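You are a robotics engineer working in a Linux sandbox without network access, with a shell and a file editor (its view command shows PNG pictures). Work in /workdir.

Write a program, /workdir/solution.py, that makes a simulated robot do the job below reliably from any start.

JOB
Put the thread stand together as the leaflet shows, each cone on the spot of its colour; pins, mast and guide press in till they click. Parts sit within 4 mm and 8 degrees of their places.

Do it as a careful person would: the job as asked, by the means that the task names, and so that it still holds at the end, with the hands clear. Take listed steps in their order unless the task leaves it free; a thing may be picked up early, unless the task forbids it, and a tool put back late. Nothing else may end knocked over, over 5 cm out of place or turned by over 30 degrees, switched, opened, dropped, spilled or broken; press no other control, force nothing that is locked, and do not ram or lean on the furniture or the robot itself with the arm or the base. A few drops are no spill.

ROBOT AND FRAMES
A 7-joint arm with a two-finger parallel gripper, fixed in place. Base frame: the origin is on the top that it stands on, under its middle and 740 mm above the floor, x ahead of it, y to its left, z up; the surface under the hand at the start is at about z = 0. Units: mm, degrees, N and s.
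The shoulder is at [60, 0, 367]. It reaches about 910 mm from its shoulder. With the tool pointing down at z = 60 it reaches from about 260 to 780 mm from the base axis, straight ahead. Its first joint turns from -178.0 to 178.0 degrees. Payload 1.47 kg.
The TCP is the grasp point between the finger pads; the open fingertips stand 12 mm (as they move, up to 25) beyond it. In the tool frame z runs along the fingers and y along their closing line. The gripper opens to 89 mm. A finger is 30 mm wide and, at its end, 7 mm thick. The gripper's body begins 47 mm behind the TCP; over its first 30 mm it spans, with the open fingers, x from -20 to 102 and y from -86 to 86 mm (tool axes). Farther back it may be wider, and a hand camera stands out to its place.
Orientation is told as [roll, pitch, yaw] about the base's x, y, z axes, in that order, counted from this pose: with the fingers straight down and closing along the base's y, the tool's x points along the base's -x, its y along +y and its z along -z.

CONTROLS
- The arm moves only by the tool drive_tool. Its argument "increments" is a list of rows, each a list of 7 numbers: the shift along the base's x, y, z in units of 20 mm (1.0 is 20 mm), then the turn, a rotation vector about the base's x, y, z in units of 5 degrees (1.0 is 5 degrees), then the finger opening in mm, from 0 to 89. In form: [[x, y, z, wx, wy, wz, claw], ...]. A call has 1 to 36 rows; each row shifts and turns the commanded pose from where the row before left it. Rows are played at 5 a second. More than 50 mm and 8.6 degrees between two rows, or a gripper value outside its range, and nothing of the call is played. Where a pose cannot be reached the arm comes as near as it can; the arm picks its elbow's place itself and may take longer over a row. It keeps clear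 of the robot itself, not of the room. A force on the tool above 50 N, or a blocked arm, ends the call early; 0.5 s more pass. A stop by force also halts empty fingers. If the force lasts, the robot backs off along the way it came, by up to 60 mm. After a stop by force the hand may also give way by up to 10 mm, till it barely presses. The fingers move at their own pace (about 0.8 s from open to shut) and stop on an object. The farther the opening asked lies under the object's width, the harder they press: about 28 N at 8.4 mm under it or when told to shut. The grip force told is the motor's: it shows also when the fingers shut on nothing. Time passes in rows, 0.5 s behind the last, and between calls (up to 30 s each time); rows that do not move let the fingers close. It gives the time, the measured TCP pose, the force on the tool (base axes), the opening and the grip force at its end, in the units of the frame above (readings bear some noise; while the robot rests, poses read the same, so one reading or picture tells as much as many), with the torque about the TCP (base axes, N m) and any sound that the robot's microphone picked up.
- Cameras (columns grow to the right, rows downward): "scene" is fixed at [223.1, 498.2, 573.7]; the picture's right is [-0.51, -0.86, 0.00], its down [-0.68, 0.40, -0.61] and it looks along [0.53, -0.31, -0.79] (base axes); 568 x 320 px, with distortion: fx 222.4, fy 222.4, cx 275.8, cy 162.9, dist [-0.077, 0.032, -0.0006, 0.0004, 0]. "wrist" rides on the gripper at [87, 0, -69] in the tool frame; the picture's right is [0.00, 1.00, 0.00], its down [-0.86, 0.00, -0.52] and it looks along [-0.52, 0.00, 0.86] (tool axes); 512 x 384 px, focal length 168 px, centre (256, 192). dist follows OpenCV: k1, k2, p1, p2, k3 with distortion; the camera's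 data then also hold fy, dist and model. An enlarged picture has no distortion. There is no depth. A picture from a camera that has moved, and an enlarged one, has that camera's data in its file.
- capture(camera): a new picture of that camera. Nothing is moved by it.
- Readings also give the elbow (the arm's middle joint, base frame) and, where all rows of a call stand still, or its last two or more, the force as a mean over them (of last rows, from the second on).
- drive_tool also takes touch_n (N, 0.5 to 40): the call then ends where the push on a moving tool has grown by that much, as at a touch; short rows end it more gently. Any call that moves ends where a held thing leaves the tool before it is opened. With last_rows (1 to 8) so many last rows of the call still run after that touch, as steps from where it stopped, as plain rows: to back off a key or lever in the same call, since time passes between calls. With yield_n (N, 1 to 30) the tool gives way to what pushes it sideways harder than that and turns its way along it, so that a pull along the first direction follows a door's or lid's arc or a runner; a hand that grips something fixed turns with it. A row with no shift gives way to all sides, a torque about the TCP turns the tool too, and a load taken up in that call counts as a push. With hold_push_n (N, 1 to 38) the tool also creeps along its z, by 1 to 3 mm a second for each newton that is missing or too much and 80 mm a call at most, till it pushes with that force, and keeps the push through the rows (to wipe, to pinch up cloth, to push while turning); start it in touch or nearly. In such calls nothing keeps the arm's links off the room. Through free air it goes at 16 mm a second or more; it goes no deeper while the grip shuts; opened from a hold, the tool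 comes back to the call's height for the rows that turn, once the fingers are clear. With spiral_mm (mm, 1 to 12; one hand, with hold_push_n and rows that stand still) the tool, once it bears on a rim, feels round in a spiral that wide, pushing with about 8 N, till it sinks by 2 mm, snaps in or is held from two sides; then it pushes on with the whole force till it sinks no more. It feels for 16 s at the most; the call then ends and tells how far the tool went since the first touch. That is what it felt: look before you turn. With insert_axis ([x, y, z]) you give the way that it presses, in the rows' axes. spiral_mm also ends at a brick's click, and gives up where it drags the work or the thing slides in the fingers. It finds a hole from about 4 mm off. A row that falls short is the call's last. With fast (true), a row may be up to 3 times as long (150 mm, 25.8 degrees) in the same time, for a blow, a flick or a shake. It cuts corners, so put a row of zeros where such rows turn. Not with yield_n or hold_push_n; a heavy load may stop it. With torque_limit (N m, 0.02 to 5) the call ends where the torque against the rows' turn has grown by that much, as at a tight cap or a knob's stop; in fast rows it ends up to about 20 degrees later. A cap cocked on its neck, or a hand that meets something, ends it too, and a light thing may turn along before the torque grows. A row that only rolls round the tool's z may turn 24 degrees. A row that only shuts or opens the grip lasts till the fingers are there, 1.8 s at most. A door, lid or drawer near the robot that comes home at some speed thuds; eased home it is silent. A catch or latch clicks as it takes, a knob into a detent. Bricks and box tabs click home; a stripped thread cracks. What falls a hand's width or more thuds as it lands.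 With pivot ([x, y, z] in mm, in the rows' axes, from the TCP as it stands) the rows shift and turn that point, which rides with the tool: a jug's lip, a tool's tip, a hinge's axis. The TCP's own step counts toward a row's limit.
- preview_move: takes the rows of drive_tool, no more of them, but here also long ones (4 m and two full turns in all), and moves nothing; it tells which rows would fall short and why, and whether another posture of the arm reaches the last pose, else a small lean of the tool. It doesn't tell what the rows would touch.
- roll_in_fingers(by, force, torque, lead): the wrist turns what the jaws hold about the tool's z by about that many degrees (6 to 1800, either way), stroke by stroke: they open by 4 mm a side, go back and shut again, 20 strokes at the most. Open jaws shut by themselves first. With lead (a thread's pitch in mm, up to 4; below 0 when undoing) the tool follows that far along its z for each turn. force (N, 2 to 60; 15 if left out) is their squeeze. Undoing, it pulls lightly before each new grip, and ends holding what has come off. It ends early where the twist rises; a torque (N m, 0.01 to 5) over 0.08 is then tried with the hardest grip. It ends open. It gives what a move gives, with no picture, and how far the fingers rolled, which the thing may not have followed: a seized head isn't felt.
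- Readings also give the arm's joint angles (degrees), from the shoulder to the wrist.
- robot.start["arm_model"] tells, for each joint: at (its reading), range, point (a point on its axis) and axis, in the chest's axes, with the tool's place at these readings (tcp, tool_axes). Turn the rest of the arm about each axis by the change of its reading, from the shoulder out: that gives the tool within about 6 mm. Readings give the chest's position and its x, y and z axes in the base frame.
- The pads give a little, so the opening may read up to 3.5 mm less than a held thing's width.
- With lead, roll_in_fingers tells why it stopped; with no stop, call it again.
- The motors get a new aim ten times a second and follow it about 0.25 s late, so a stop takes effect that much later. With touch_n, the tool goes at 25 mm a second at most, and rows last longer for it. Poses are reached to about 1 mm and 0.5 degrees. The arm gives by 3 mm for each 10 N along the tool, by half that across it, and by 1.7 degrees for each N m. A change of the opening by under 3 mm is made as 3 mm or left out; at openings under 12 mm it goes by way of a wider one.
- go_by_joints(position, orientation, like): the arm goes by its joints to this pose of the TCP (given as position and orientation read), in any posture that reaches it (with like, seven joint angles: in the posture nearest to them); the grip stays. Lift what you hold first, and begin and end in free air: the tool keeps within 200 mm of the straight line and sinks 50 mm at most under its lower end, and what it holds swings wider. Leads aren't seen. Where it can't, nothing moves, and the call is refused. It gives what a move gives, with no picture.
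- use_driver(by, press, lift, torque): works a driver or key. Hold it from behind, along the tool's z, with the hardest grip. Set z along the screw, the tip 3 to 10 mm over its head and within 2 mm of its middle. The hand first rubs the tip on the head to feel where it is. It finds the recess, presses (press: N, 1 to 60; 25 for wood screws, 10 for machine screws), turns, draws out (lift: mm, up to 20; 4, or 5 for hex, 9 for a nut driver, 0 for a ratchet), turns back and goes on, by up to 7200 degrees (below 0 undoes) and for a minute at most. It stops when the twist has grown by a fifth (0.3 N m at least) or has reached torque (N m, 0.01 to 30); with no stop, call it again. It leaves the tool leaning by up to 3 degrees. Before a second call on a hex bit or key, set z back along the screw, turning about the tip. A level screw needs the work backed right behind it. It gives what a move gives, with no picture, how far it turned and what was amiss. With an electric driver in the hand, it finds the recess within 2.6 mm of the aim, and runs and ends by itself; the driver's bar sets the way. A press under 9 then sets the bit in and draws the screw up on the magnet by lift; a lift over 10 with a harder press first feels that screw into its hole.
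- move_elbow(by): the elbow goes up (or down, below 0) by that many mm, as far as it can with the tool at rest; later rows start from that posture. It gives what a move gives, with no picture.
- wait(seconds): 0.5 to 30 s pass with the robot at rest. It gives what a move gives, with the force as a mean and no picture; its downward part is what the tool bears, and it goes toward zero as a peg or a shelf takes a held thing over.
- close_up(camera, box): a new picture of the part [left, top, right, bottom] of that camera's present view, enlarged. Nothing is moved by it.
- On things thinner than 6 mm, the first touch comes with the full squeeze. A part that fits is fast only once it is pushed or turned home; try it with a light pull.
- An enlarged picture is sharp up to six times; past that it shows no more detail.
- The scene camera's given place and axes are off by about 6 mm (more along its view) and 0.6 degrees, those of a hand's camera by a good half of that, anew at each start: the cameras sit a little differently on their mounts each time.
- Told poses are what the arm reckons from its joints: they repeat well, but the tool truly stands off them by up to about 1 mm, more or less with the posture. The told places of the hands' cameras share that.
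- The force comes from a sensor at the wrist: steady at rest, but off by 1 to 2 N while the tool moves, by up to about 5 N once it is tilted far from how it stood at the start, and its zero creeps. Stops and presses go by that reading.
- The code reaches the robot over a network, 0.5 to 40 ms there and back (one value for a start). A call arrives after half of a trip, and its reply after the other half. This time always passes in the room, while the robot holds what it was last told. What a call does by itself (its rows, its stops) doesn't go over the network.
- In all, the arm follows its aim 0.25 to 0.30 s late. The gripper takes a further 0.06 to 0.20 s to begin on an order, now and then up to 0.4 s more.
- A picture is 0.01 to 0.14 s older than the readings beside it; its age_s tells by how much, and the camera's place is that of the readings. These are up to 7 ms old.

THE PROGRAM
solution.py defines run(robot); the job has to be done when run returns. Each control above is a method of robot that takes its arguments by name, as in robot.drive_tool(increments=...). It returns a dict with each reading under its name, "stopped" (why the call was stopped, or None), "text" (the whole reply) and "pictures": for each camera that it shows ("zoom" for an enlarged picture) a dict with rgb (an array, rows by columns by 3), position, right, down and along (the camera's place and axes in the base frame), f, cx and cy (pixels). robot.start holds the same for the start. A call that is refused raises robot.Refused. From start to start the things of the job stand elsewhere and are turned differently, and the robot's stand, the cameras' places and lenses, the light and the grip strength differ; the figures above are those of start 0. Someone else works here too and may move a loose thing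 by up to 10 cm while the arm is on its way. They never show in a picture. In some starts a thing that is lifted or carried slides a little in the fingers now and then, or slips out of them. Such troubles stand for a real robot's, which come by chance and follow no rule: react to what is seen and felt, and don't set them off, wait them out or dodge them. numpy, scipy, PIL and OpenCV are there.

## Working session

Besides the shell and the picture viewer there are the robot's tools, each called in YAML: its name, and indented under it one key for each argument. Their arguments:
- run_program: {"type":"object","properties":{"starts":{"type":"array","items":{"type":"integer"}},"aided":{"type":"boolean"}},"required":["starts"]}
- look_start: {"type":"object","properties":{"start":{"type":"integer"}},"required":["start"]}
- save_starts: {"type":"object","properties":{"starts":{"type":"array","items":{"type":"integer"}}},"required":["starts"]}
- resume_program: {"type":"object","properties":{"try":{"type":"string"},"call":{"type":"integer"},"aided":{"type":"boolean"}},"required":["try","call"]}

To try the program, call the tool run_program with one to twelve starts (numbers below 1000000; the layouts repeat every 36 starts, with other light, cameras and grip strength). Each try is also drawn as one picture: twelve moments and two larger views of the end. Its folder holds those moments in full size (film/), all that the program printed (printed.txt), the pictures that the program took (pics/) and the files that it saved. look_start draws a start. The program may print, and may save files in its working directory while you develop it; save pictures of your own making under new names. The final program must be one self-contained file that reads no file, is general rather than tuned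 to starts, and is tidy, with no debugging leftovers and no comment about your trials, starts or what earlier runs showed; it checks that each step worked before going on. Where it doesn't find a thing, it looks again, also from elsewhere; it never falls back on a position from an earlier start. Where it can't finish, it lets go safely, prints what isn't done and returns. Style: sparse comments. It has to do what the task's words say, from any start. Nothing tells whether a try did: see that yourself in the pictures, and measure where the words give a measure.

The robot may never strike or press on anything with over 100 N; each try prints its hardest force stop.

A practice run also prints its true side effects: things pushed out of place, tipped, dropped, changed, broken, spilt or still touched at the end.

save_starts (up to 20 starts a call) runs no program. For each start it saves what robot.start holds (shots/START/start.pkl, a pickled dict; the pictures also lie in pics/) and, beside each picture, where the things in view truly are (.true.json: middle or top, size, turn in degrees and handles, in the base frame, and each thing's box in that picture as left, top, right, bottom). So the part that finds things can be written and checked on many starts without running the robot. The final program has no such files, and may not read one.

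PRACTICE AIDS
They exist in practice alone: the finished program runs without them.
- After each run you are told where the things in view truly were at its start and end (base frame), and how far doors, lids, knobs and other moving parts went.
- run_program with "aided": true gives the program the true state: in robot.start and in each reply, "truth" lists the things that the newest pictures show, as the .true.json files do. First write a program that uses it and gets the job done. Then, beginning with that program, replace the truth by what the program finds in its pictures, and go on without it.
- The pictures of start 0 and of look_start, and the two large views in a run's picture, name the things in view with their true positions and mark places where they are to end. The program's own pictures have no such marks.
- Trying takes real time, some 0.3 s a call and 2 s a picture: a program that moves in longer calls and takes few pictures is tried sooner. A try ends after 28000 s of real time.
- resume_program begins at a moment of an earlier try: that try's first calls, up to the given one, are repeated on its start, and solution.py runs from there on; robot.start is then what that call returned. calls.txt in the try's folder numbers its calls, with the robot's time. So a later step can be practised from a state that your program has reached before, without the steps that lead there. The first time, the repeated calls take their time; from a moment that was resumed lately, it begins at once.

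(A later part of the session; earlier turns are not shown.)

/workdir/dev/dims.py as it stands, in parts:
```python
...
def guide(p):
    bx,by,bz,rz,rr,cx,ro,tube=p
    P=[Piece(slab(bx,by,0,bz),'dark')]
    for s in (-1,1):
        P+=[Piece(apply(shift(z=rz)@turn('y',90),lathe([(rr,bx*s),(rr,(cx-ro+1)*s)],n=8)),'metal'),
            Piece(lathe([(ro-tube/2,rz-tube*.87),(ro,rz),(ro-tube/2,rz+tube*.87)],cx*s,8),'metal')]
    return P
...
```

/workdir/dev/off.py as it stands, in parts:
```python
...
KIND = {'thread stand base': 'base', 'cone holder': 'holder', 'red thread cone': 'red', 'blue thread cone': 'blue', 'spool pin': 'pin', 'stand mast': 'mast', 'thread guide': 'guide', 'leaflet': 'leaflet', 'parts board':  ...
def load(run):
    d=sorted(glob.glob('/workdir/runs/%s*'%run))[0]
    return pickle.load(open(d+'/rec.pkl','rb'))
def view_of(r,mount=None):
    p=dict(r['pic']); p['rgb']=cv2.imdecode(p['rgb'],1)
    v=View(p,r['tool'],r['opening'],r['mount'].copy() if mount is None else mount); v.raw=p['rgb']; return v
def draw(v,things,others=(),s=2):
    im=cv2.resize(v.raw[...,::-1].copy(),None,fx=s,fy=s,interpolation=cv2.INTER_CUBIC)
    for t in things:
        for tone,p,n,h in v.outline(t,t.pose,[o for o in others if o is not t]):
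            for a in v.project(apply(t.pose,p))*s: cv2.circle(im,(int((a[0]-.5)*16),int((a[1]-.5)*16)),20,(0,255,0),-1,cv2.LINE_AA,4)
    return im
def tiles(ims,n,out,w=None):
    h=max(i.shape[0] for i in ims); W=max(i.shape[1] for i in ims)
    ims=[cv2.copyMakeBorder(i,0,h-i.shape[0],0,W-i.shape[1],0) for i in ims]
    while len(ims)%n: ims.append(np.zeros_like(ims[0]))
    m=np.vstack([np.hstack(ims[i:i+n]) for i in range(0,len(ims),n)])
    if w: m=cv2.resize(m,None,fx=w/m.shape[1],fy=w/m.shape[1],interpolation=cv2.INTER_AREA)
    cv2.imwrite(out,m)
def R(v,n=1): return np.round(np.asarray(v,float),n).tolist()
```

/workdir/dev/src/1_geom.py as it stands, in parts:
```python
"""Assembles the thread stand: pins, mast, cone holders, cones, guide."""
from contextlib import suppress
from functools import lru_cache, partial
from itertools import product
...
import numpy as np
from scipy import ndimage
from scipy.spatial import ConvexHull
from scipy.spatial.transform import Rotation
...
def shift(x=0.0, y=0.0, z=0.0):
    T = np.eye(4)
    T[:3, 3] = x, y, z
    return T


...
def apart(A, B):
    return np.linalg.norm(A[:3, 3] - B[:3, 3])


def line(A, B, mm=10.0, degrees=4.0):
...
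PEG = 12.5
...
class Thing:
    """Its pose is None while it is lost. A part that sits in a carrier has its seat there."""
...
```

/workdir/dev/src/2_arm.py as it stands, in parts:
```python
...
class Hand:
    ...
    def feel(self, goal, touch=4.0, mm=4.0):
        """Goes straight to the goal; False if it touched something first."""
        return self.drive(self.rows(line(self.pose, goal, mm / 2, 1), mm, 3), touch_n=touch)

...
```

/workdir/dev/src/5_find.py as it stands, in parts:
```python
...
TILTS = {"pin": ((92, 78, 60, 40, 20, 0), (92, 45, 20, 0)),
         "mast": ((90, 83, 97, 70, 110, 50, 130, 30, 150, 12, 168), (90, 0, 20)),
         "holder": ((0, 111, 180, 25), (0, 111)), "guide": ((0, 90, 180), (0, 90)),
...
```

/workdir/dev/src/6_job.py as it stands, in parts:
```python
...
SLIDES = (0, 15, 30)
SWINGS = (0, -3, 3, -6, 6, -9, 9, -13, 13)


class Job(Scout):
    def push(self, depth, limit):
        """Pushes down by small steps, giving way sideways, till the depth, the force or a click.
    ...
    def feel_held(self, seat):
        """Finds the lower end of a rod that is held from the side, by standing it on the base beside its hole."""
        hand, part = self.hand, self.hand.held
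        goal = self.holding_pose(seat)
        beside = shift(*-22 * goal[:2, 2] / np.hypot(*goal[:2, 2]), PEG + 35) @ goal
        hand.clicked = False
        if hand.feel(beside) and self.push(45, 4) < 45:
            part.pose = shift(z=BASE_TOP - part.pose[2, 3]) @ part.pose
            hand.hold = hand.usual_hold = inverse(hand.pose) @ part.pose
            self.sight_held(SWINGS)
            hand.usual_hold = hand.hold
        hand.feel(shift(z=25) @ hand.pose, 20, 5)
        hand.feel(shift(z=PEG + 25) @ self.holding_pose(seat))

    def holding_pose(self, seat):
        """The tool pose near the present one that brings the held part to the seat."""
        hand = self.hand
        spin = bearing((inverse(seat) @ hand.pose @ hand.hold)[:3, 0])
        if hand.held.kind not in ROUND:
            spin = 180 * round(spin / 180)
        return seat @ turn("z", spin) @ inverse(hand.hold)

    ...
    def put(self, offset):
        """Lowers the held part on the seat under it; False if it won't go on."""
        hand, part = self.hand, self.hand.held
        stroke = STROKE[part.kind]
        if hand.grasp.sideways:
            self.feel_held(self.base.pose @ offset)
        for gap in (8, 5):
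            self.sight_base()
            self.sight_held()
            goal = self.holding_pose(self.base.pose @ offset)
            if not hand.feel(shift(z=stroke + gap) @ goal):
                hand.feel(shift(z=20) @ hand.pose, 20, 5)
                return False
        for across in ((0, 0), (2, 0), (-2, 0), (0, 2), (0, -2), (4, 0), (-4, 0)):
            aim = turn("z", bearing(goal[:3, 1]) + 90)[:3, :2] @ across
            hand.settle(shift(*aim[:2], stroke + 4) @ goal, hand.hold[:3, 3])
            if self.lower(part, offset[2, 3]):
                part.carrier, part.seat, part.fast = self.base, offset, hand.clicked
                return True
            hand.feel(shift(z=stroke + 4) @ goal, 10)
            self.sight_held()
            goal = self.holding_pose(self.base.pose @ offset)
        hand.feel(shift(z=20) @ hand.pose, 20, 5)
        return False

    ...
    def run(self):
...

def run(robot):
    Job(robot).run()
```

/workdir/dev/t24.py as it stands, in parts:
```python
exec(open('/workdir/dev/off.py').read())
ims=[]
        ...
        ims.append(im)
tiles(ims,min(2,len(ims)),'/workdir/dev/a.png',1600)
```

run_program:
  starts: [3,7,10,14]
  aided: true

```text
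start 3: the program ran to its end; ended at 1195 s after 1017 calls; force stops 0; side effects: none; picture: runs/023_start3/film.png
truly, at the start (base frame, mm): thread stand base middle [358.0, -142.0, 11.0], turned 42.0 degrees; cone holder middle [362.0, 35.0, 23.0], turned -54.0 degrees; red thread cone middle [514.0, -40.0, 50.0], turned 38.0 degrees; cone holder middle [263.0, -24.0, 23.0], turned 165.0 degrees; blue thread cone middle [526.0, -151.0, 50.0], turned -143.0 degrees; spool pin middle [203.0, 198.0, 57.0], turned -47.0 degrees; spool pin middle [244.0, 154.0, 57.0], turned -47.0 degrees; stand mast middle [286.0, 111.0, 111.0], turned -47.0 degrees; thread guide middle [668.0, -125.0, 11.0], turned 158.0 degrees; leaflet middle [519.0, 209.0, 133.0], turned -42.0 degrees; parts board middle [244.0, 154.0, 11.0], turned -47.0 degrees
truly, at the end (base frame, mm): thread stand base middle [358.0, -142.0, 11.0], turned 42.0 degrees; cone holder middle [362.0, 35.0, 23.0], turned -54.0 degrees; red thread cone middle [514.0, -40.0, 50.0], turned 38.0 degrees; cone holder middle [263.0, -24.0, 23.0], turned 165.0 degrees; blue thread cone middle [526.0, -151.0, 50.0], turned -143.0 degrees; spool pin middle [310.0, -184.0, 57.0], turned 106.0 degrees; spool pin middle [406.0, -98.0, 56.0], turned 121.0 degrees; stand mast middle [386.0, -116.0, 91.0], turned -137.0 degrees; thread guide middle [668.0, -125.0, 11.0], turned 158.0 degrees; parts board middle [244.0, 154.0, 11.0], turned -47.0 degrees
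pin ok; pin ok; mast FAILED the mast cannot be found;

start 7: the program ran to its end; ended at 942 s after 873 calls; force stops 0; side effects: none; picture: runs/023_start7/film.png
truly, at the start (base frame, mm): thread stand base middle [326.0, 291.0, 11.0], turned -176.0 degrees; red thread cone middle [596.0, 382.0, 50.0], turned 154.0 degrees; cone holder middle [133.0, 249.0, 23.0], turned -89.0 degrees; blue thread cone middle [433.0, 426.0, 50.0], turned -83.0 degrees; spool pin middle [19.0, 426.0, 57.0], turned -6.0 degrees; spool pin middle [78.0, 419.0, 57.0], turned -6.0 degrees; stand mast middle [138.0, 413.0, 111.0], turned -6.0 degrees; thread guide middle [558.0, 214.0, 11.0], turned 100.0 degrees; leaflet middle [290.0, 595.0, 133.0], turned 2.0 degrees; parts board middle [78.0, 419.0, 11.0], turned -6.0 degrees
truly, at the end (base frame, mm): thread stand base middle [326.0, 291.0, 11.0], turned -176.0 degrees; cone holder middle [-108.0, 315.0, 23.0], turned -4.0 degrees; red thread cone middle [596.0, 382.0, 50.0], turned 154.0 degrees; cone holder middle [133.0, 249.0, 23.0], turned -89.0 degrees; blue thread cone middle [433.0, 426.0, 50.0], turned -83.0 degrees; spool pin middle [390.0, 296.0, 56.0], turned 174.0 degrees; spool pin middle [261.0, 287.0, 56.0], turned 1.0 degrees; stand mast middle [326.0, 291.0, 110.0], turned 4.0 degrees; thread guide middle [558.0, 214.0, 11.0], turned 100.0 degrees; leaflet middle [290.0, 595.0, 133.0], turned 2.0 degrees; parts board middle [78.0, 419.0, 11.0], turned -6.0 degrees
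pin ok; pin ok; mast ok;

start 10: the program ran to its end; ended at 1054 s after 1025 calls; force stops 0; side effects: none; picture: runs/023_start10/film.png
truly, at the start (base frame, mm): thread stand base middle [456.0, -66.0, 11.0], turned 168.0 degrees; cone holder middle [493.0, 129.0, 23.0], turned -147.0 degrees; red thread cone middle [783.0, -56.0, 50.0], turned 83.0 degrees; cone holder middle [298.0, 30.0, 23.0], turned -161.0 degrees; blue thread cone middle [661.0, -30.0, 50.0], turned 33.0 degrees; spool pin middle [291.0, 267.0, 57.0], turned -53.0 degrees; spool pin middle [327.0, 219.0, 57.0], turned -53.0 degrees; stand mast middle [363.0, 171.0, 111.0], turned -53.0 degrees; thread guide middle [603.0, -281.0, 11.0], turned 152.0 degrees
truly, at the end (base frame, mm): thread stand base middle [456.0, -66.0, 11.0], turned 168.0 degrees; cone holder middle [493.0, 129.0, 23.0], turned -147.0 degrees; red thread cone middle [783.0, -56.0, 50.0], turned 83.0 degrees; cone holder middle [298.0, 30.0, 23.0], turned -161.0 degrees; blue thread cone middle [661.0, -30.0, 50.0], turned 33.0 degrees; spool pin middle [518.0, -79.0, 56.0], turned 106.0 degrees; spool pin middle [393.0, -52.0, 56.0], turned 135.0 degrees; stand mast middle [456.0, -66.0, 110.0], turned -12.0 degrees; thread guide middle [603.0, -281.0, 11.0], turned 152.0 degrees; leaflet middle [635.0, 239.0, 133.0], turned -45.0 degrees; parts board middle [327.0, 219.0, 11.0], turned -53.0 degrees
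pin ok; pin ok; mast ok;

start 14: the program ran to its end; ended at 782 s after 721 calls; force stops 0; side effects: none; picture: runs/023_start14/film.png
truly, at the start (base frame, mm): thread stand base middle [469.0, 31.0, 11.0], turned -44.0 degrees; cone holder middle [354.0, -60.0, 23.0], turned 8.0 degrees; red thread cone middle [543.0, 116.0, 50.0], turned 122.0 degrees; cone holder middle [329.0, 465.0, 23.0], turned 122.0 degrees; blue thread cone middle [355.0, -206.0, 50.0], turned -35.0 degrees; spool pin middle [222.0, 317.0, 57.0], turned -51.0 degrees; spool pin middle [260.0, 270.0, 57.0], turned -51.0 degrees; stand mast middle [298.0, 223.0, 111.0], turned -51.0 degrees; thread guide middle [771.0, -159.0, 11.0], turned 31.0 degrees; parts board middle [260.0, 270.0, 11.0], turned -51.0 degrees; leaflet middle [635.0, 239.0, 133.0], turned -45.0 degrees
truly, at the end (base frame, mm): thread stand base middle [469.0, 31.0, 11.0], turned -44.0 degrees; cone holder middle [354.0, -60.0, 23.0], turned 8.0 degrees; red thread cone middle [543.0, 116.0, 50.0], turned 122.0 degrees; cone holder middle [329.0, 465.0, 23.0], turned 122.0 degrees; blue thread cone middle [355.0, -206.0, 50.0], turned -35.0 degrees; spool pin middle [515.0, -14.0, 56.0], turned 105.0 degrees; stand mast middle [469.0, 31.0, 110.0], turned 137.0 degrees; leaflet middle [635.0, 239.0, 133.0], turned -45.0 degrees; parts board middle [260.0, 270.0, 11.0], turned -51.0 degrees
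pin ok; solution.py:1263: UserWarning: Gimbal lock detected. Setting third angle to zero since it is not possible to uniquely determine all angles.
  self.tidy_posture()
pin ok; mast ok;
```

```bash
cd /workdir && for s in 3 7 10 14; do echo "== $s"; grep -E '^> (swing|press|set_down|shove|feel_held)|^< (lower|put|plan)|^!  install|thud|left the tool' runs/023_start$s/log.txt | sed -E 's/ call [0-9]+//; s/^   #([0-9]+).*(thud|left the tool).*/DROP\1/; s/^[<>!] +//; s/ (True|False)$/_\1/; s/install //' | tr '\n' ';' | sed 's/_True/+/g; s/_False/-/g' | cut -c1-1100; echo; done
```

```text
== 3
plan 60 160 -70 26.0+;set_down;plan 60 0 90 20.8+;swing error -7;feel_held;lower+;put+;plan 60 150 -70 26.0+;set_down;plan 60 0 90 20.8+;swing error -4;feel_held;lower+;put+;plan 180 180 -60 27.6+;set_down;plan 180 180 -60 27.6+;swing error -7;Lost mast;plan 55 0 90 19.7+;swing error 4;set_down;Setback the mast does not go on;plan 55 180 -90 19.7+;swing error -7;set_down;Setback the mast does not go on;plan 180 180 -90 19.7+;swing error 7;feel_held;lower+;put+;press mast;Lost mast;

== 7
plan 60 350 80 23.4+;plan 60 350 80 23.4+;plan 60 350 80 23.4+;plan 60 350 80 23.4+;plan 60 350 90 20.8+;plan 60 340 70 26.0+;set_down;plan 75 180 80 23.4+;swing error 4;feel_held;lower+;put+;plan 60 340 80 23.4+;set_down;plan 60 180 -70 26.0+;swing error -4;feel_held;lower-;lower-;lower-;lower-;lower-;lower-;lower-;put-;set_down;Setback the spool pin does not go on;plan 60 0 -70 26.0+;swing error 4;feel_held;lower-;lower+;put+;plan 105 0 -80 19.4+;set_down;plan 130 180 -80 22.3+;swing error 7;feel_held;lower+;put+;

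== 10
plan 60 340 90 20.8+;set_down;plan 60 0 90 20.8+;swing error 4;feel_held;lower+;put+;plan 60 320 90 20.8+;set_down;plan 60 180 90 20.8+;swing error 4;feel_held;lower+;put+;plan 105 0 -80 19.4+;set_down;plan 105 180 -60 27.6+;swing error 7;feel_held;lower-;lower-;lower-;lower-;lower-;lower-;lower-;put-;feel_held;lower-;lower-;lower-;lower-;lower-;lower-;lower-;put-;set_down;Setback the mast does not go on;plan 105 180 -60 27.6+;swing error -4;feel_held;lower+;put+;

== 14
plan 60 350 90 20.8+;set_down;plan 75 180 90 20.8+;swing error 4;feel_held;lower+;put+;plan 60 350 90 20.8+;set_down;plan 60 0 90 20.8+;swing error -7;Lost pin;plan 60 180 90 20.8+;swing error -4;feel_held;lower-;lower-;lower+;put+;plan 130 180 -80 19.4+;set_down;plan 130 0 90 19.7+;swing error 4;feel_held;lower+;put+;
```

View /workdir/runs/023_start3/film.png

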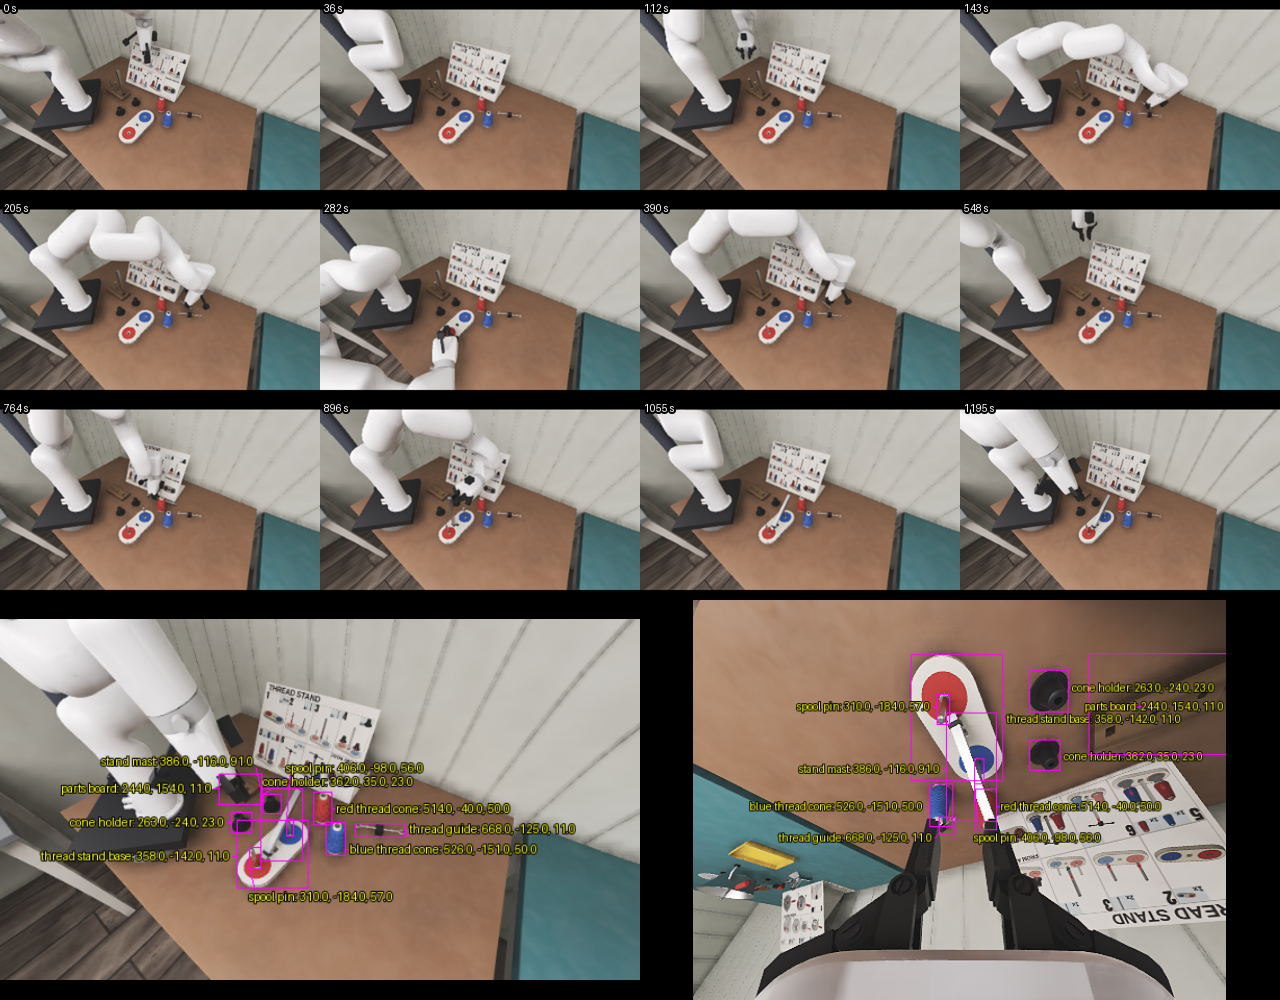

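```bash
cd /workdir && n=$(grep -n "> feel_held" runs/023_start3/log.txt | tail -1 | cut -d: -f1); tail -n +$n runs/023_start3/log.txt | awk '/> release/{exit} {print}' | grep -vE "drive \[0.0, 0.0, -1.0\]|base seen" | awk '!/^   #/ || ++k%3==0' | cut -c1-160 | head -48
```

```text
> feel_held call 706
> push 45 4 call 707
   #711 drive [0.1, -0.1, -1.0] [388.8, -112.7, 232.7] F [-1.0, 0.1, -0.5] w 16.0 27.6 
   #714 drive [-0.1, -0.1, -1.0] [389.3, -112.6, 230.2] F [-0.8, 0.1, -0.7] w 16.0 27.7 
   #717 drive [-0.1, 0.1, -0.9] [389.3, -113.0, 228.0] F [-1.2, 0.1, -0.8] w 16.0 27.9 
   #720 drive [-0.1, -0.1, -1.0] [389.3, -112.8, 224.0] F [-1.0, 0.1, -0.6] w 16.0 28.1 
   #723 drive [0.3, 0.0, -1.0] [388.9, -113.1, 221.1] F [-0.9, 0.0, -0.8] w 16.0 28.0 
   #726 drive [-0.7, 0.3, -1.0] [388.9, -113.2, 218.3] F [-1.0, 0.2, -0.8] w 16.0 27.9 
   #729 drive [0.0, 0.1, -1.0] [389.1, -111.8, 215.8] F [-0.9, -0.1, -0.7] w 16.0 27.8 
   #732 drive [0.1, 0.1, -1.0] [389.1, -113.1, 212.6] F [-0.9, 0.1, -0.7] w 16.0 28.7 
   #735 drive [0.0, 0.2, -1.0] [389.5, -112.2, 208.9] F [-1.1, 0.0, -0.7] w 16.0 28.2 
   #738 drive [0.6, 0.2, -1.0] [389.4, -112.2, 206.0] F [-1.0, -0.2, -0.8] w 16.0 27.7 
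   #741 drive [-0.1, 0.1, -1.0] [389.2, -113.2, 203.0] F [-0.8, -0.2, -0.7] w 16.0 27.7 
   #744 drive [-0.3, -0.6, -0.9] [389.2, -113.3, 200.5] F [-1.0, -0.1, -0.7] w 16.0 27.8 
   #747 drive [0.6, 0.1, -1.0] [389.5, -112.1, 197.0] F [-0.9, -0.2, -0.5] w 16.0 28.0 
   #750 drive [-0.1, 0.3, -1.0] [388.3, -113.0, 194.4] F [-0.9, 0.1, -0.6] w 16.0 28.0 
   #753 drive [-0.3, -0.5, -1.0] [389.5, -113.3, 191.7] F [-0.7, -0.1, -0.6] w 16.0 28.3 
< push 45.900000000000006
   #756 drive 6 [371.9, -127.0, 226.3] F [-0.8, 0.0, -0.9] w 16.0 27.8 
 fit v179 n1 mast seen 0.00 at [357.8, -141.1, 147.7] tilt 1 moved [1.0, -2.1, 0.0] [-0.6, -0.3, -0.0] err [10.8, 8.9, -8.3] tilt 4 dyaw 3.9
 fit v181 n1 mast seen 0.00 at [357.2, -140.1, 130.7] tilt 0 moved [-1.3, 0.4, 0.0] [0.1, 0.4, 0.0] err [10.2, 9.9, -8.3] tilt 4 dyaw 3.9
   #767 drive [-0.6, 0.2, -0.6] [371.8, -127.3, 205.6] F [-1.0, 0.2, -0.8] w 16.0 27.4 
> lower mast 8.7 call 769
> push 10.333460366480683 9 call 769
   #771 drive [0.0, 0.0, -1.4] [372.0, -127.1, 203.2] F [-0.9, 0.0, -0.8] w 16.0 28.2 
   #774 drive [-0.1, -0.2, -1.4] [372.0, -128.2, 199.0] F [-1.0, 0.0, -1.0] w 16.0 27.5 
   #777 drive [-0.1, -0.4, -1.4] [372.0, -128.2, 195.4] F [-0.9, 0.1, -1.0] w 16.0 27.8 
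< push 11.0
> push 9.799999999999972 25 call 778
   #781 drive [-0.1, 0.0, -1.4] [372.6, -126.9, 192.6] F [-0.7, 0.5, 3.0] w 16.0 28.1 
   #784 drive [0.8, 0.5, -0.4] [373.7, -126.3, 192.3] F [0.0, 1.1, 11.9] w 16.0 28.1 
   #787 drive [-0.7, -0.1, -1.4] [374.5, -125.4, 192.0] F [0.7, 1.6, 21.0] w 16.0 28.0 
   #790 drive [-0.4, -0.2, -0.6] [374.6, -125.5, 192.0] F [1.0, 1.9, 23.7] w 16.0 28.3 
< push 1.799999999999983
< lower True
< put True
```

```bash
cd /workdir && export OMP_NUM_THREADS=1; cat > dev/t25.py <<'EOF'
exec(open('/workdir/dev/off.py').read())
# touch-off fits: chosen vs truth
ims=[]
for d in sorted(glob.glob('/workdir/runs/%s*'%sys.argv[1])):
    rec=pickle.load(open(d+'/rec.pkl','rb'))
    for i,r in enumerate(rec):
        cs=r['calls']
        if len(cs)!=len(SWINGS) or cs[0]['spread'][1]!=0.35: continue
        k=cs[0]['kind']; t=min([t for t in r['truth'] if KIND.get(t['name'])==k],key=lambda t:np.linalg.norm(Thing(k,cs[0]['start']).middle-t['centre']))
        best=max(cs,key=lambda c:c['seen']-0.003*apart(c['pose'],cs[0]['start'])); tl=lambda p:np.degrees(np.arccos(min(1,p[2,2])))
        print(d[-7:],i,k,'true tilt',t['tilt'],'got %.0f'%tl(best['pose']),'err',R(Thing(k,best['pose']).middle-t['centre']),' '.join('%.0f:%.2f'%(tl(c['pose']),c['seen']) for c in cs))
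        ims.append(draw(view_of(r),[Thing(k,best['pose'])],[Thing(*o) for o in best['others']],1)); cv2.putText(ims[-1],'%s %d'%(d[-2:],i),(4,22),0,.8,(0,255,255),2)
tiles(ims,4,'/workdir/dev/a.png',1900)
EOF
python3 dev/t25.py 023
```

```text
start10 62 pin true tilt 4 got 1 err [0.1, -0.0, -1.0] 1:0.57 4:0.52 2:0.31 4:0.48 4:0.12 10:0.47 9:0.00 11:0.39 13:0.00
start10 92 pin true tilt 4 got 0 err [0.0, -0.4, -0.3] 0:0.72 3:0.69 0:0.61 3:0.49 5:0.07 11:0.50 9:0.02 12:0.47 13:0.04
start10 122 mast true tilt 7 got 3 err [0.4, 0.5, 0.7] 0:0.20 3:0.32 3:0.16 6:0.25 6:0.06 9:0.21 9:0.06 13:0.10 13:0.00
start10 135 mast true tilt 7 got 6 err [0.2, -1.1, -0.2] 0:0.10 3:0.15 3:0.10 6:0.20 6:0.12 9:0.00 9:0.07 13:0.00 13:0.01
start10 167 mast true tilt 4 got 3 err [1.0, -0.1, -0.2] 0:0.40 3:0.32 3:0.50 6:0.21 6:0.45 9:0.10 9:0.30 13:0.05 13:0.10
start14 62 pin true tilt 4 got 5 err [-0.6, 0.4, 0.4] 2:0.57 4:0.71 2:0.17 5:0.71 6:0.18 8:0.57 9:0.15 13:0.29 12:0.03
start14 110 pin true tilt 4 got 0 err [1.0, 0.3, 0.3] 0:0.46 2:0.34 3:0.39 6:0.18 6:0.33 8:0.13 8:0.37 14:0.31 12:0.02
start14 145 mast true tilt 4 got 4 err [0.9, 1.1, 1.3] 0:0.36 4:0.58 3:0.27 6:0.38 6:0.23 9:0.44 8:0.15 13:0.21 13:0.12
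_start3 62 pin true tilt 7 got 7 err [-0.2, 0.3, 0.9] 2:0.23 2:0.17 4:0.41 6:0.12 7:0.47 9:0.03 10:0.42 14:0.00 11:0.39
_start3 92 pin true tilt 3 got 7 err [0.1, 0.5, -0.4] 0:0.47 1:0.43 4:0.47 6:0.25 6:0.44 9:0.24 7:0.56 13:0.04 11:0.15
_start7 66 pin true tilt 4 got 2 err [0.3, 0.3, -0.9] 2:0.59 2:0.53 1:0.32 5:0.26 5:0.06 10:0.21 9:0.14 12:0.21 13:0.03
_start7 96 pin true tilt 4 got 0 err [1.1, -0.6, 1.2] 0:0.62 3:0.59 3:0.45 6:0.41 6:0.54 8:0.31 10:0.42 13:0.42 12:0.52
_start7 128 pin true tilt 3 got 1 err [-1.5, 0.2, -0.0] 1:0.72 3:0.57 2:0.64 6:0.62 6:0.55 9:0.66 8:0.59 13:0.46 13:0.31
_start7 159 mast true tilt 7 got 6 err [0.8, 0.0, 1.1] 0:0.15 3:0.25 4:0.19 6:0.45 6:0.09 9:0.00 9:0.05 13:0.00 13:0.01
```

View /workdir/dev/a.png

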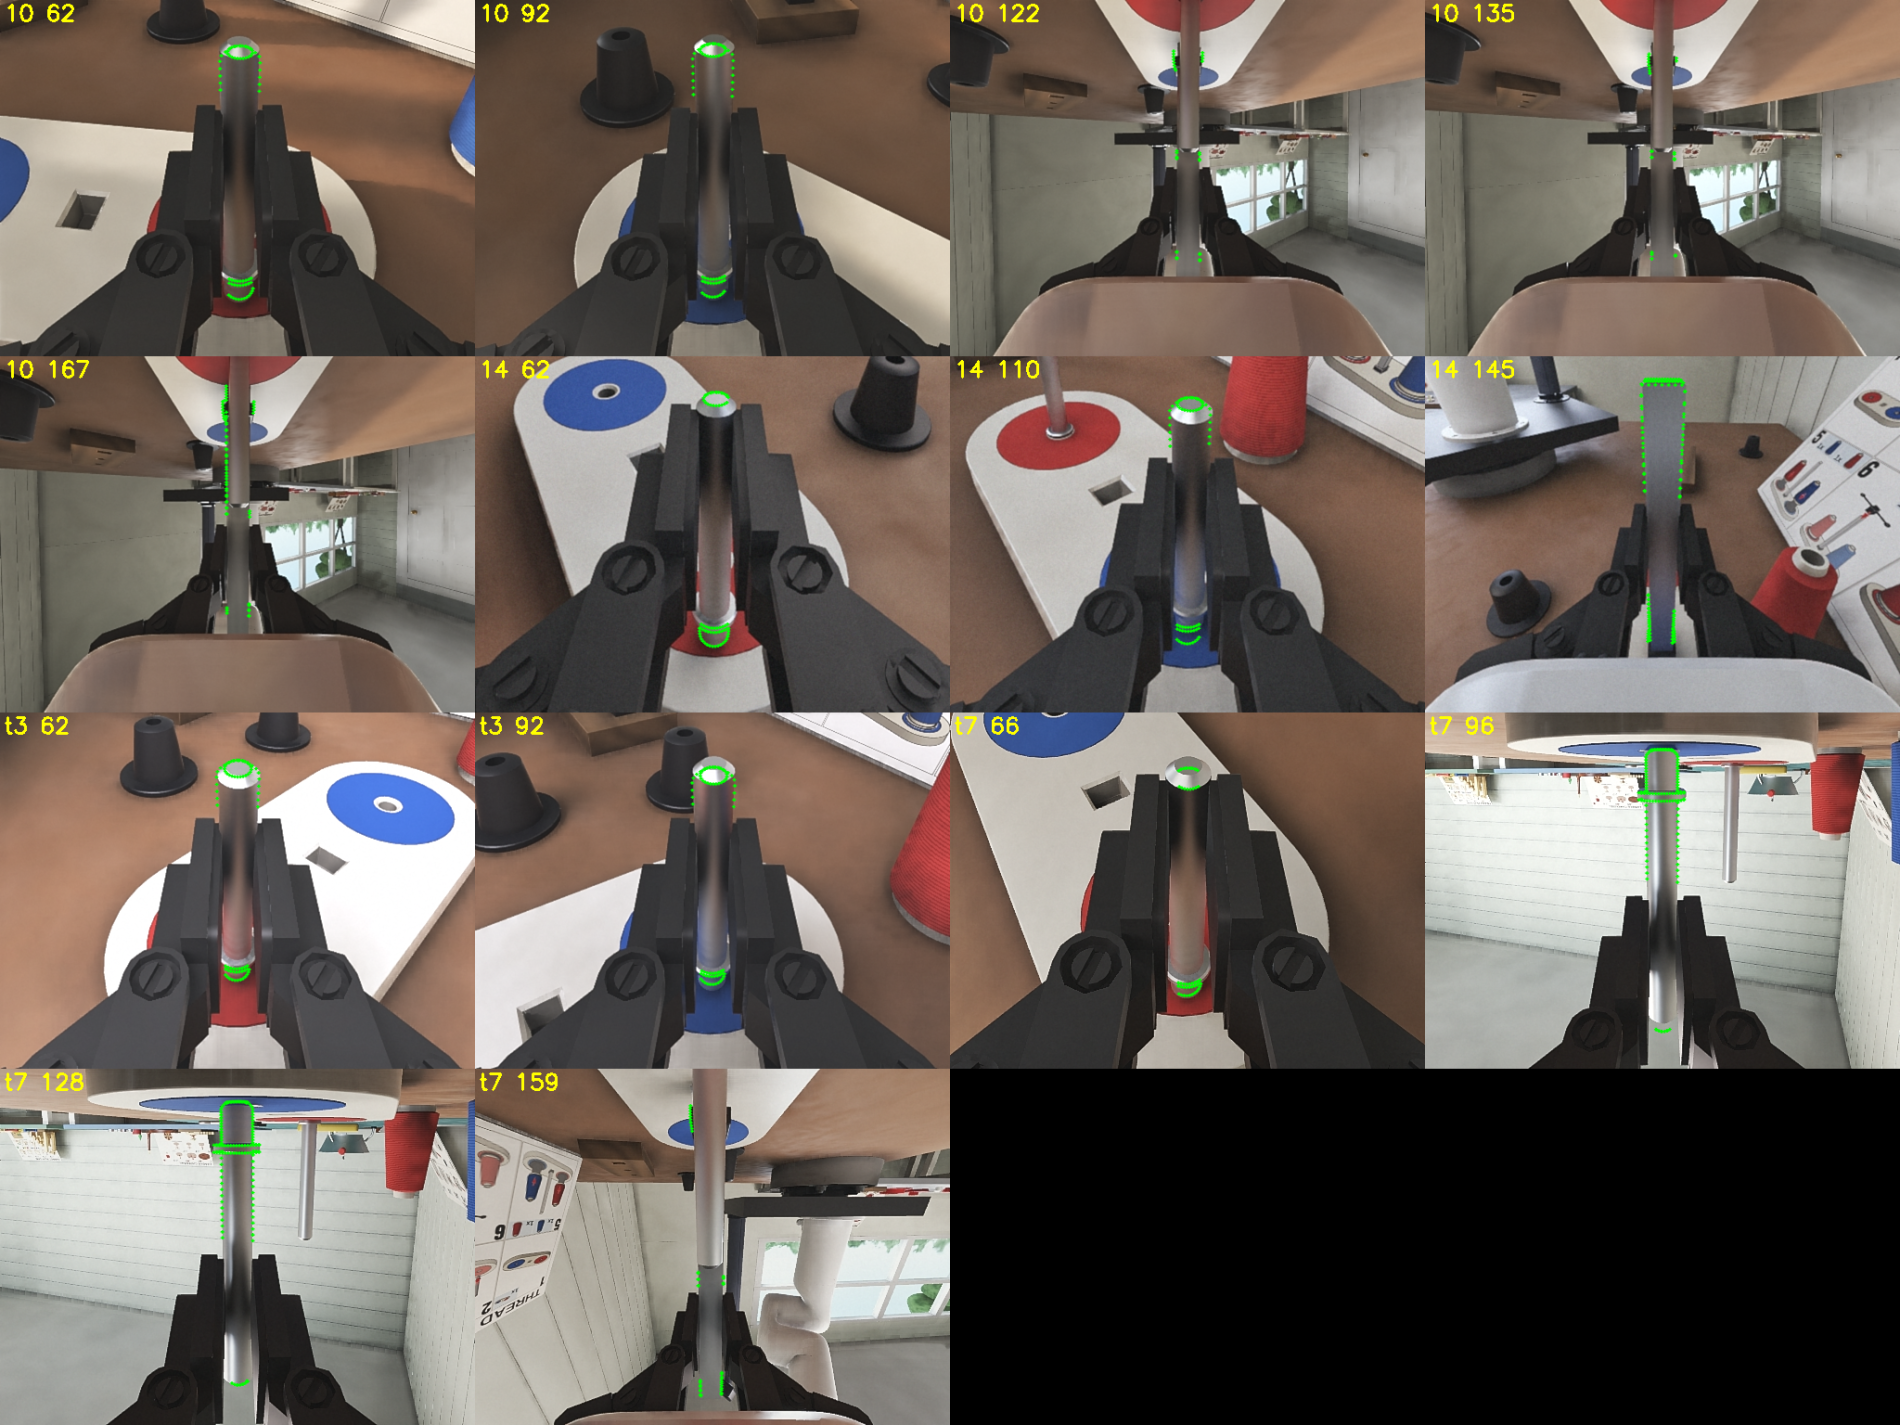

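```bash
cd /workdir && export OMP_NUM_THREADS=1 OPENBLAS_NUM_THREADS=1; python3 - <<'EOF'
def sub(f, a, b):
    s=open(f).read(); assert s.count(a)==1, (f,a,s.count(a)); open(f,'w').write(s.replace(a,b))
J='dev/src/6_job.py'; F='dev/src/5_find.py'; G='dev/src/1_geom.py'
sub(J,"""        if hand.feel(beside) and self.push(45, 4) < 45:
            part.pose""","""        touched = hand.feel(beside) and self.push(48, 4) < 48
        if touched:
            part.pose""")
sub(J,"""        hand.feel(shift(z=PEG + 25) @ self.holding_pose(seat))
""","""        return touched and hand.feel(shift(z=PEG + 25) @ self.holding_pose(seat))
""")
sub(J,"""        if hand.grasp.sideways:
            self.feel_held(self.base.pose @ offset)
""","""        if hand.grasp.sideways and not self.feel_held(self.base.pose @ offset):
            return False
""")
sub(J,"""        for across in ((0, 0), (2, 0), (-2, 0), (0, 2), (0, -2), (4, 0), (-4, 0)):
""","""        for across in SEARCH:
""")
sub(J,"""SWINGS = (0, -3, 3, -6, 6, -9, 9, -13, 13)
""","""SWINGS = (0, -3, 3, -6, 6, -9, 9, -13, 13)
# Where the mouth of a seat is felt for: across and along the fingers' closing line.
SEARCH = ((0, 0), (2, 0), (-2, 0), (0, 2), (0, -2), (4, 0), (-4, 0), (6.5, 0), (-6.5, 0))
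""")
sub(F,"(90, 0, 20)),","(90, 0, 18, 34, 50, 68)),")
sub(G,'''"""Assembles the thread stand: pins, mast, cone holders, cones, guide."""
''','''"""Assembles the thread stand: pins, mast, cone holders, cones, guide."""
import warnings
''')
sub(G,'''from scipy import ndimage
''','')
sub(J,'''def run(robot):
    Job(robot).run()''','''def run(robot):
    warnings.filterwarnings("ignore", "Gimbal lock")
    Job(robot).run()''')
EOF
grep -c ndimage dev/src/*; cat dev/t12.py
```

```text
dev/src/1_geom.py:0
dev/src/2_arm.py:0
dev/src/3_plan.py:0
dev/src/4_eye.py:0
dev/src/5_find.py:0
dev/src/6_job.py:0
exec(open('/workdir/dev/off.py').read())
import re,time
def cases(kinds):
    for d in sorted(glob.glob('/workdir/runs/01[3-9]*')+glob.glob('/workdir/runs/0[2-9]*')):
        if not os.path.exists(d+'/rec.pkl'): continue
        L=open(d+'/log.txt').read().split('\n'); seen_install=False; lo=None; done=False
        for l in L:
            if l.startswith('> install'): seen_install=True; lo=None; done=False
            m=re.match(r'> survey.* call (\d+)',l)
            if m and lo is None: lo=int(m[1])
            m=re.match(r'> identify (\w+) call (\d+)',l)
            if m and seen_install and m[1] in kinds and lo is not None and not done:
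                done=True; yield os.path.basename(d),m[1],lo,int(m[2])
def setup(run,kind,lo,hi):
    rec=load(run); ids=[i for i,r in enumerate(rec) if lo<r['n']<=hi]; mount=rec[ids[-1]]['mount']; views=[view_of(rec[i],mount) for i in ids]
    n0=next(i for i,r in enumerate(rec) if all(p is not None for k,p in r['things']))
    first=[view_of(r,mount) for r in rec[:n0]]
    layout=[Thing(a,b) for a,b in rec[n0]['things']]
    for v in views:
        f=min(first,key=lambda f:np.linalg.norm(f.told-v.told)+np.linalg.norm((f.told-v.told)[:3,:3])*300+np.linalg.norm(f.centre-v.centre))
        if apart(f.told,v.told)<5: v.before=f; f.things=layout
    c=[c for i in ids for c in rec[i]['calls'] if c['kind']==kind and tuple(c['spread'])!=(2,2,0,0,0,2)]
    known=[Thing(a,b) for a,b in (c[0]['others'] if c else rec[ids[0]]['things']) if b is not None]
    hints=[x['start'] for x in c if x['spread'][0]==1.5]
    tr=[t for r in rec[ids[0]:ids[-1]+1] for t in r['truth'] if KIND.get(t['name'])==kind]
    tr=[t for t in tr if not any(k.kind==kind and np.linalg.norm(k.middle-t['centre'])<8 for k in known)]
    return rec,ids,views,known,hints,tr
if __name__=='__main__':
  for case in cases(sys.argv[1].split(',')):
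    if len(sys.argv)>2 and not any(a in case[0] for a in sys.argv[2:]): continue
    rec,ids,views,known,hints,tr=setup(*case); kind=case[1]
    if not tr: print(case,'not in view'); continue
    t=tr[-1]; chart=Chart(views,known); t0=time.time()
    peaks=sorted((p for way in rests(kind,True) for p in chart.peaks(SIGNS[kind],way,4)),key=lambda p:-p[0])
    e=np.array([np.linalg.norm((Thing(kind,p).middle-t['centre'])[:2]) for s,p in peaks]); sc=np.array([s for s,p in peaks])
    res=candidates(Thing(kind),chart,rests(kind,True),hints=hints)
    print(*case[:2],ids[0],len(ids),'true',t['centre'],t['tilt'],'| peak true %.2f false %.2f |'%(sc[e<25].max(initial=0),sc[e>60].max(initial=0)),' '.join('%.2f:%.0f'%(s,np.linalg.norm(Thing(kind,p).middle-t['centre'])) for s,p in res[:4]),'%.0fs'%(time.time()-t0),flush=True)
```

```bash
cd /workdir; ls; ls dev dev/src; wc -l dev/src/*; cat dev/build.sh
```

```text
dev
pics
runs
shots
solution.py
start0
dev:
a.png
aided.py
b.png
build.sh
debug.py
dims.py
falltest.py
fin.py
fsum.sh
hist.py
hough.py
lay.py
lay0.png
lay1.png
lay2.py
layouts.py
layouts.txt
lib0.py
lib1.py
m_scene0.png
m_scene1.png
m_scene2.png
m_wrist0.png
m_wrist1.png
m_wrist2.png
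mem.py
mont.py
near.pkl
o1.txt
o2.txt
o3.txt
off.py
par.sh
plantest.py
rect.py
refit.py
show.py
shw.py
src
src_v1
src_v2
src_v3
src_v4
sum.sh
t1.py
t10.py
t11.py
t12.py
t13.py
t14.py
t15.py
t16.py
t17.py
t18.py
t19.py
t2.py
t20.py
t21.py
t22.py
t23.py
t24.py
t25.py
t3.py
t4.py
t5.py
t6.py
t7.py
t8.py
t9.py
tile.py
tr.sh
truth.py
tworld.py

dev/src:
1_geom.py
2_arm.py
3_plan.py
4_eye.py
5_find.py
6_job.py
  315 dev/src/1_geom.py
  177 dev/src/2_arm.py
  255 dev/src/3_plan.py
  263 dev/src/4_eye.py
  170 dev/src/5_find.py
  588 dev/src/6_job.py
 1768 total
#!/bin/bash
cd /workdir; cat dev/src/*.py > solution.py
[ -n "$1" ] && cat dev/debug.py >> solution.py
[ -n "$1" ] && [ "$1" != debug ] && cat dev/$1.py >> solution.py
python3 -c "import ast;ast.parse(open('solution.py').read())"; wc -l solution.py
```

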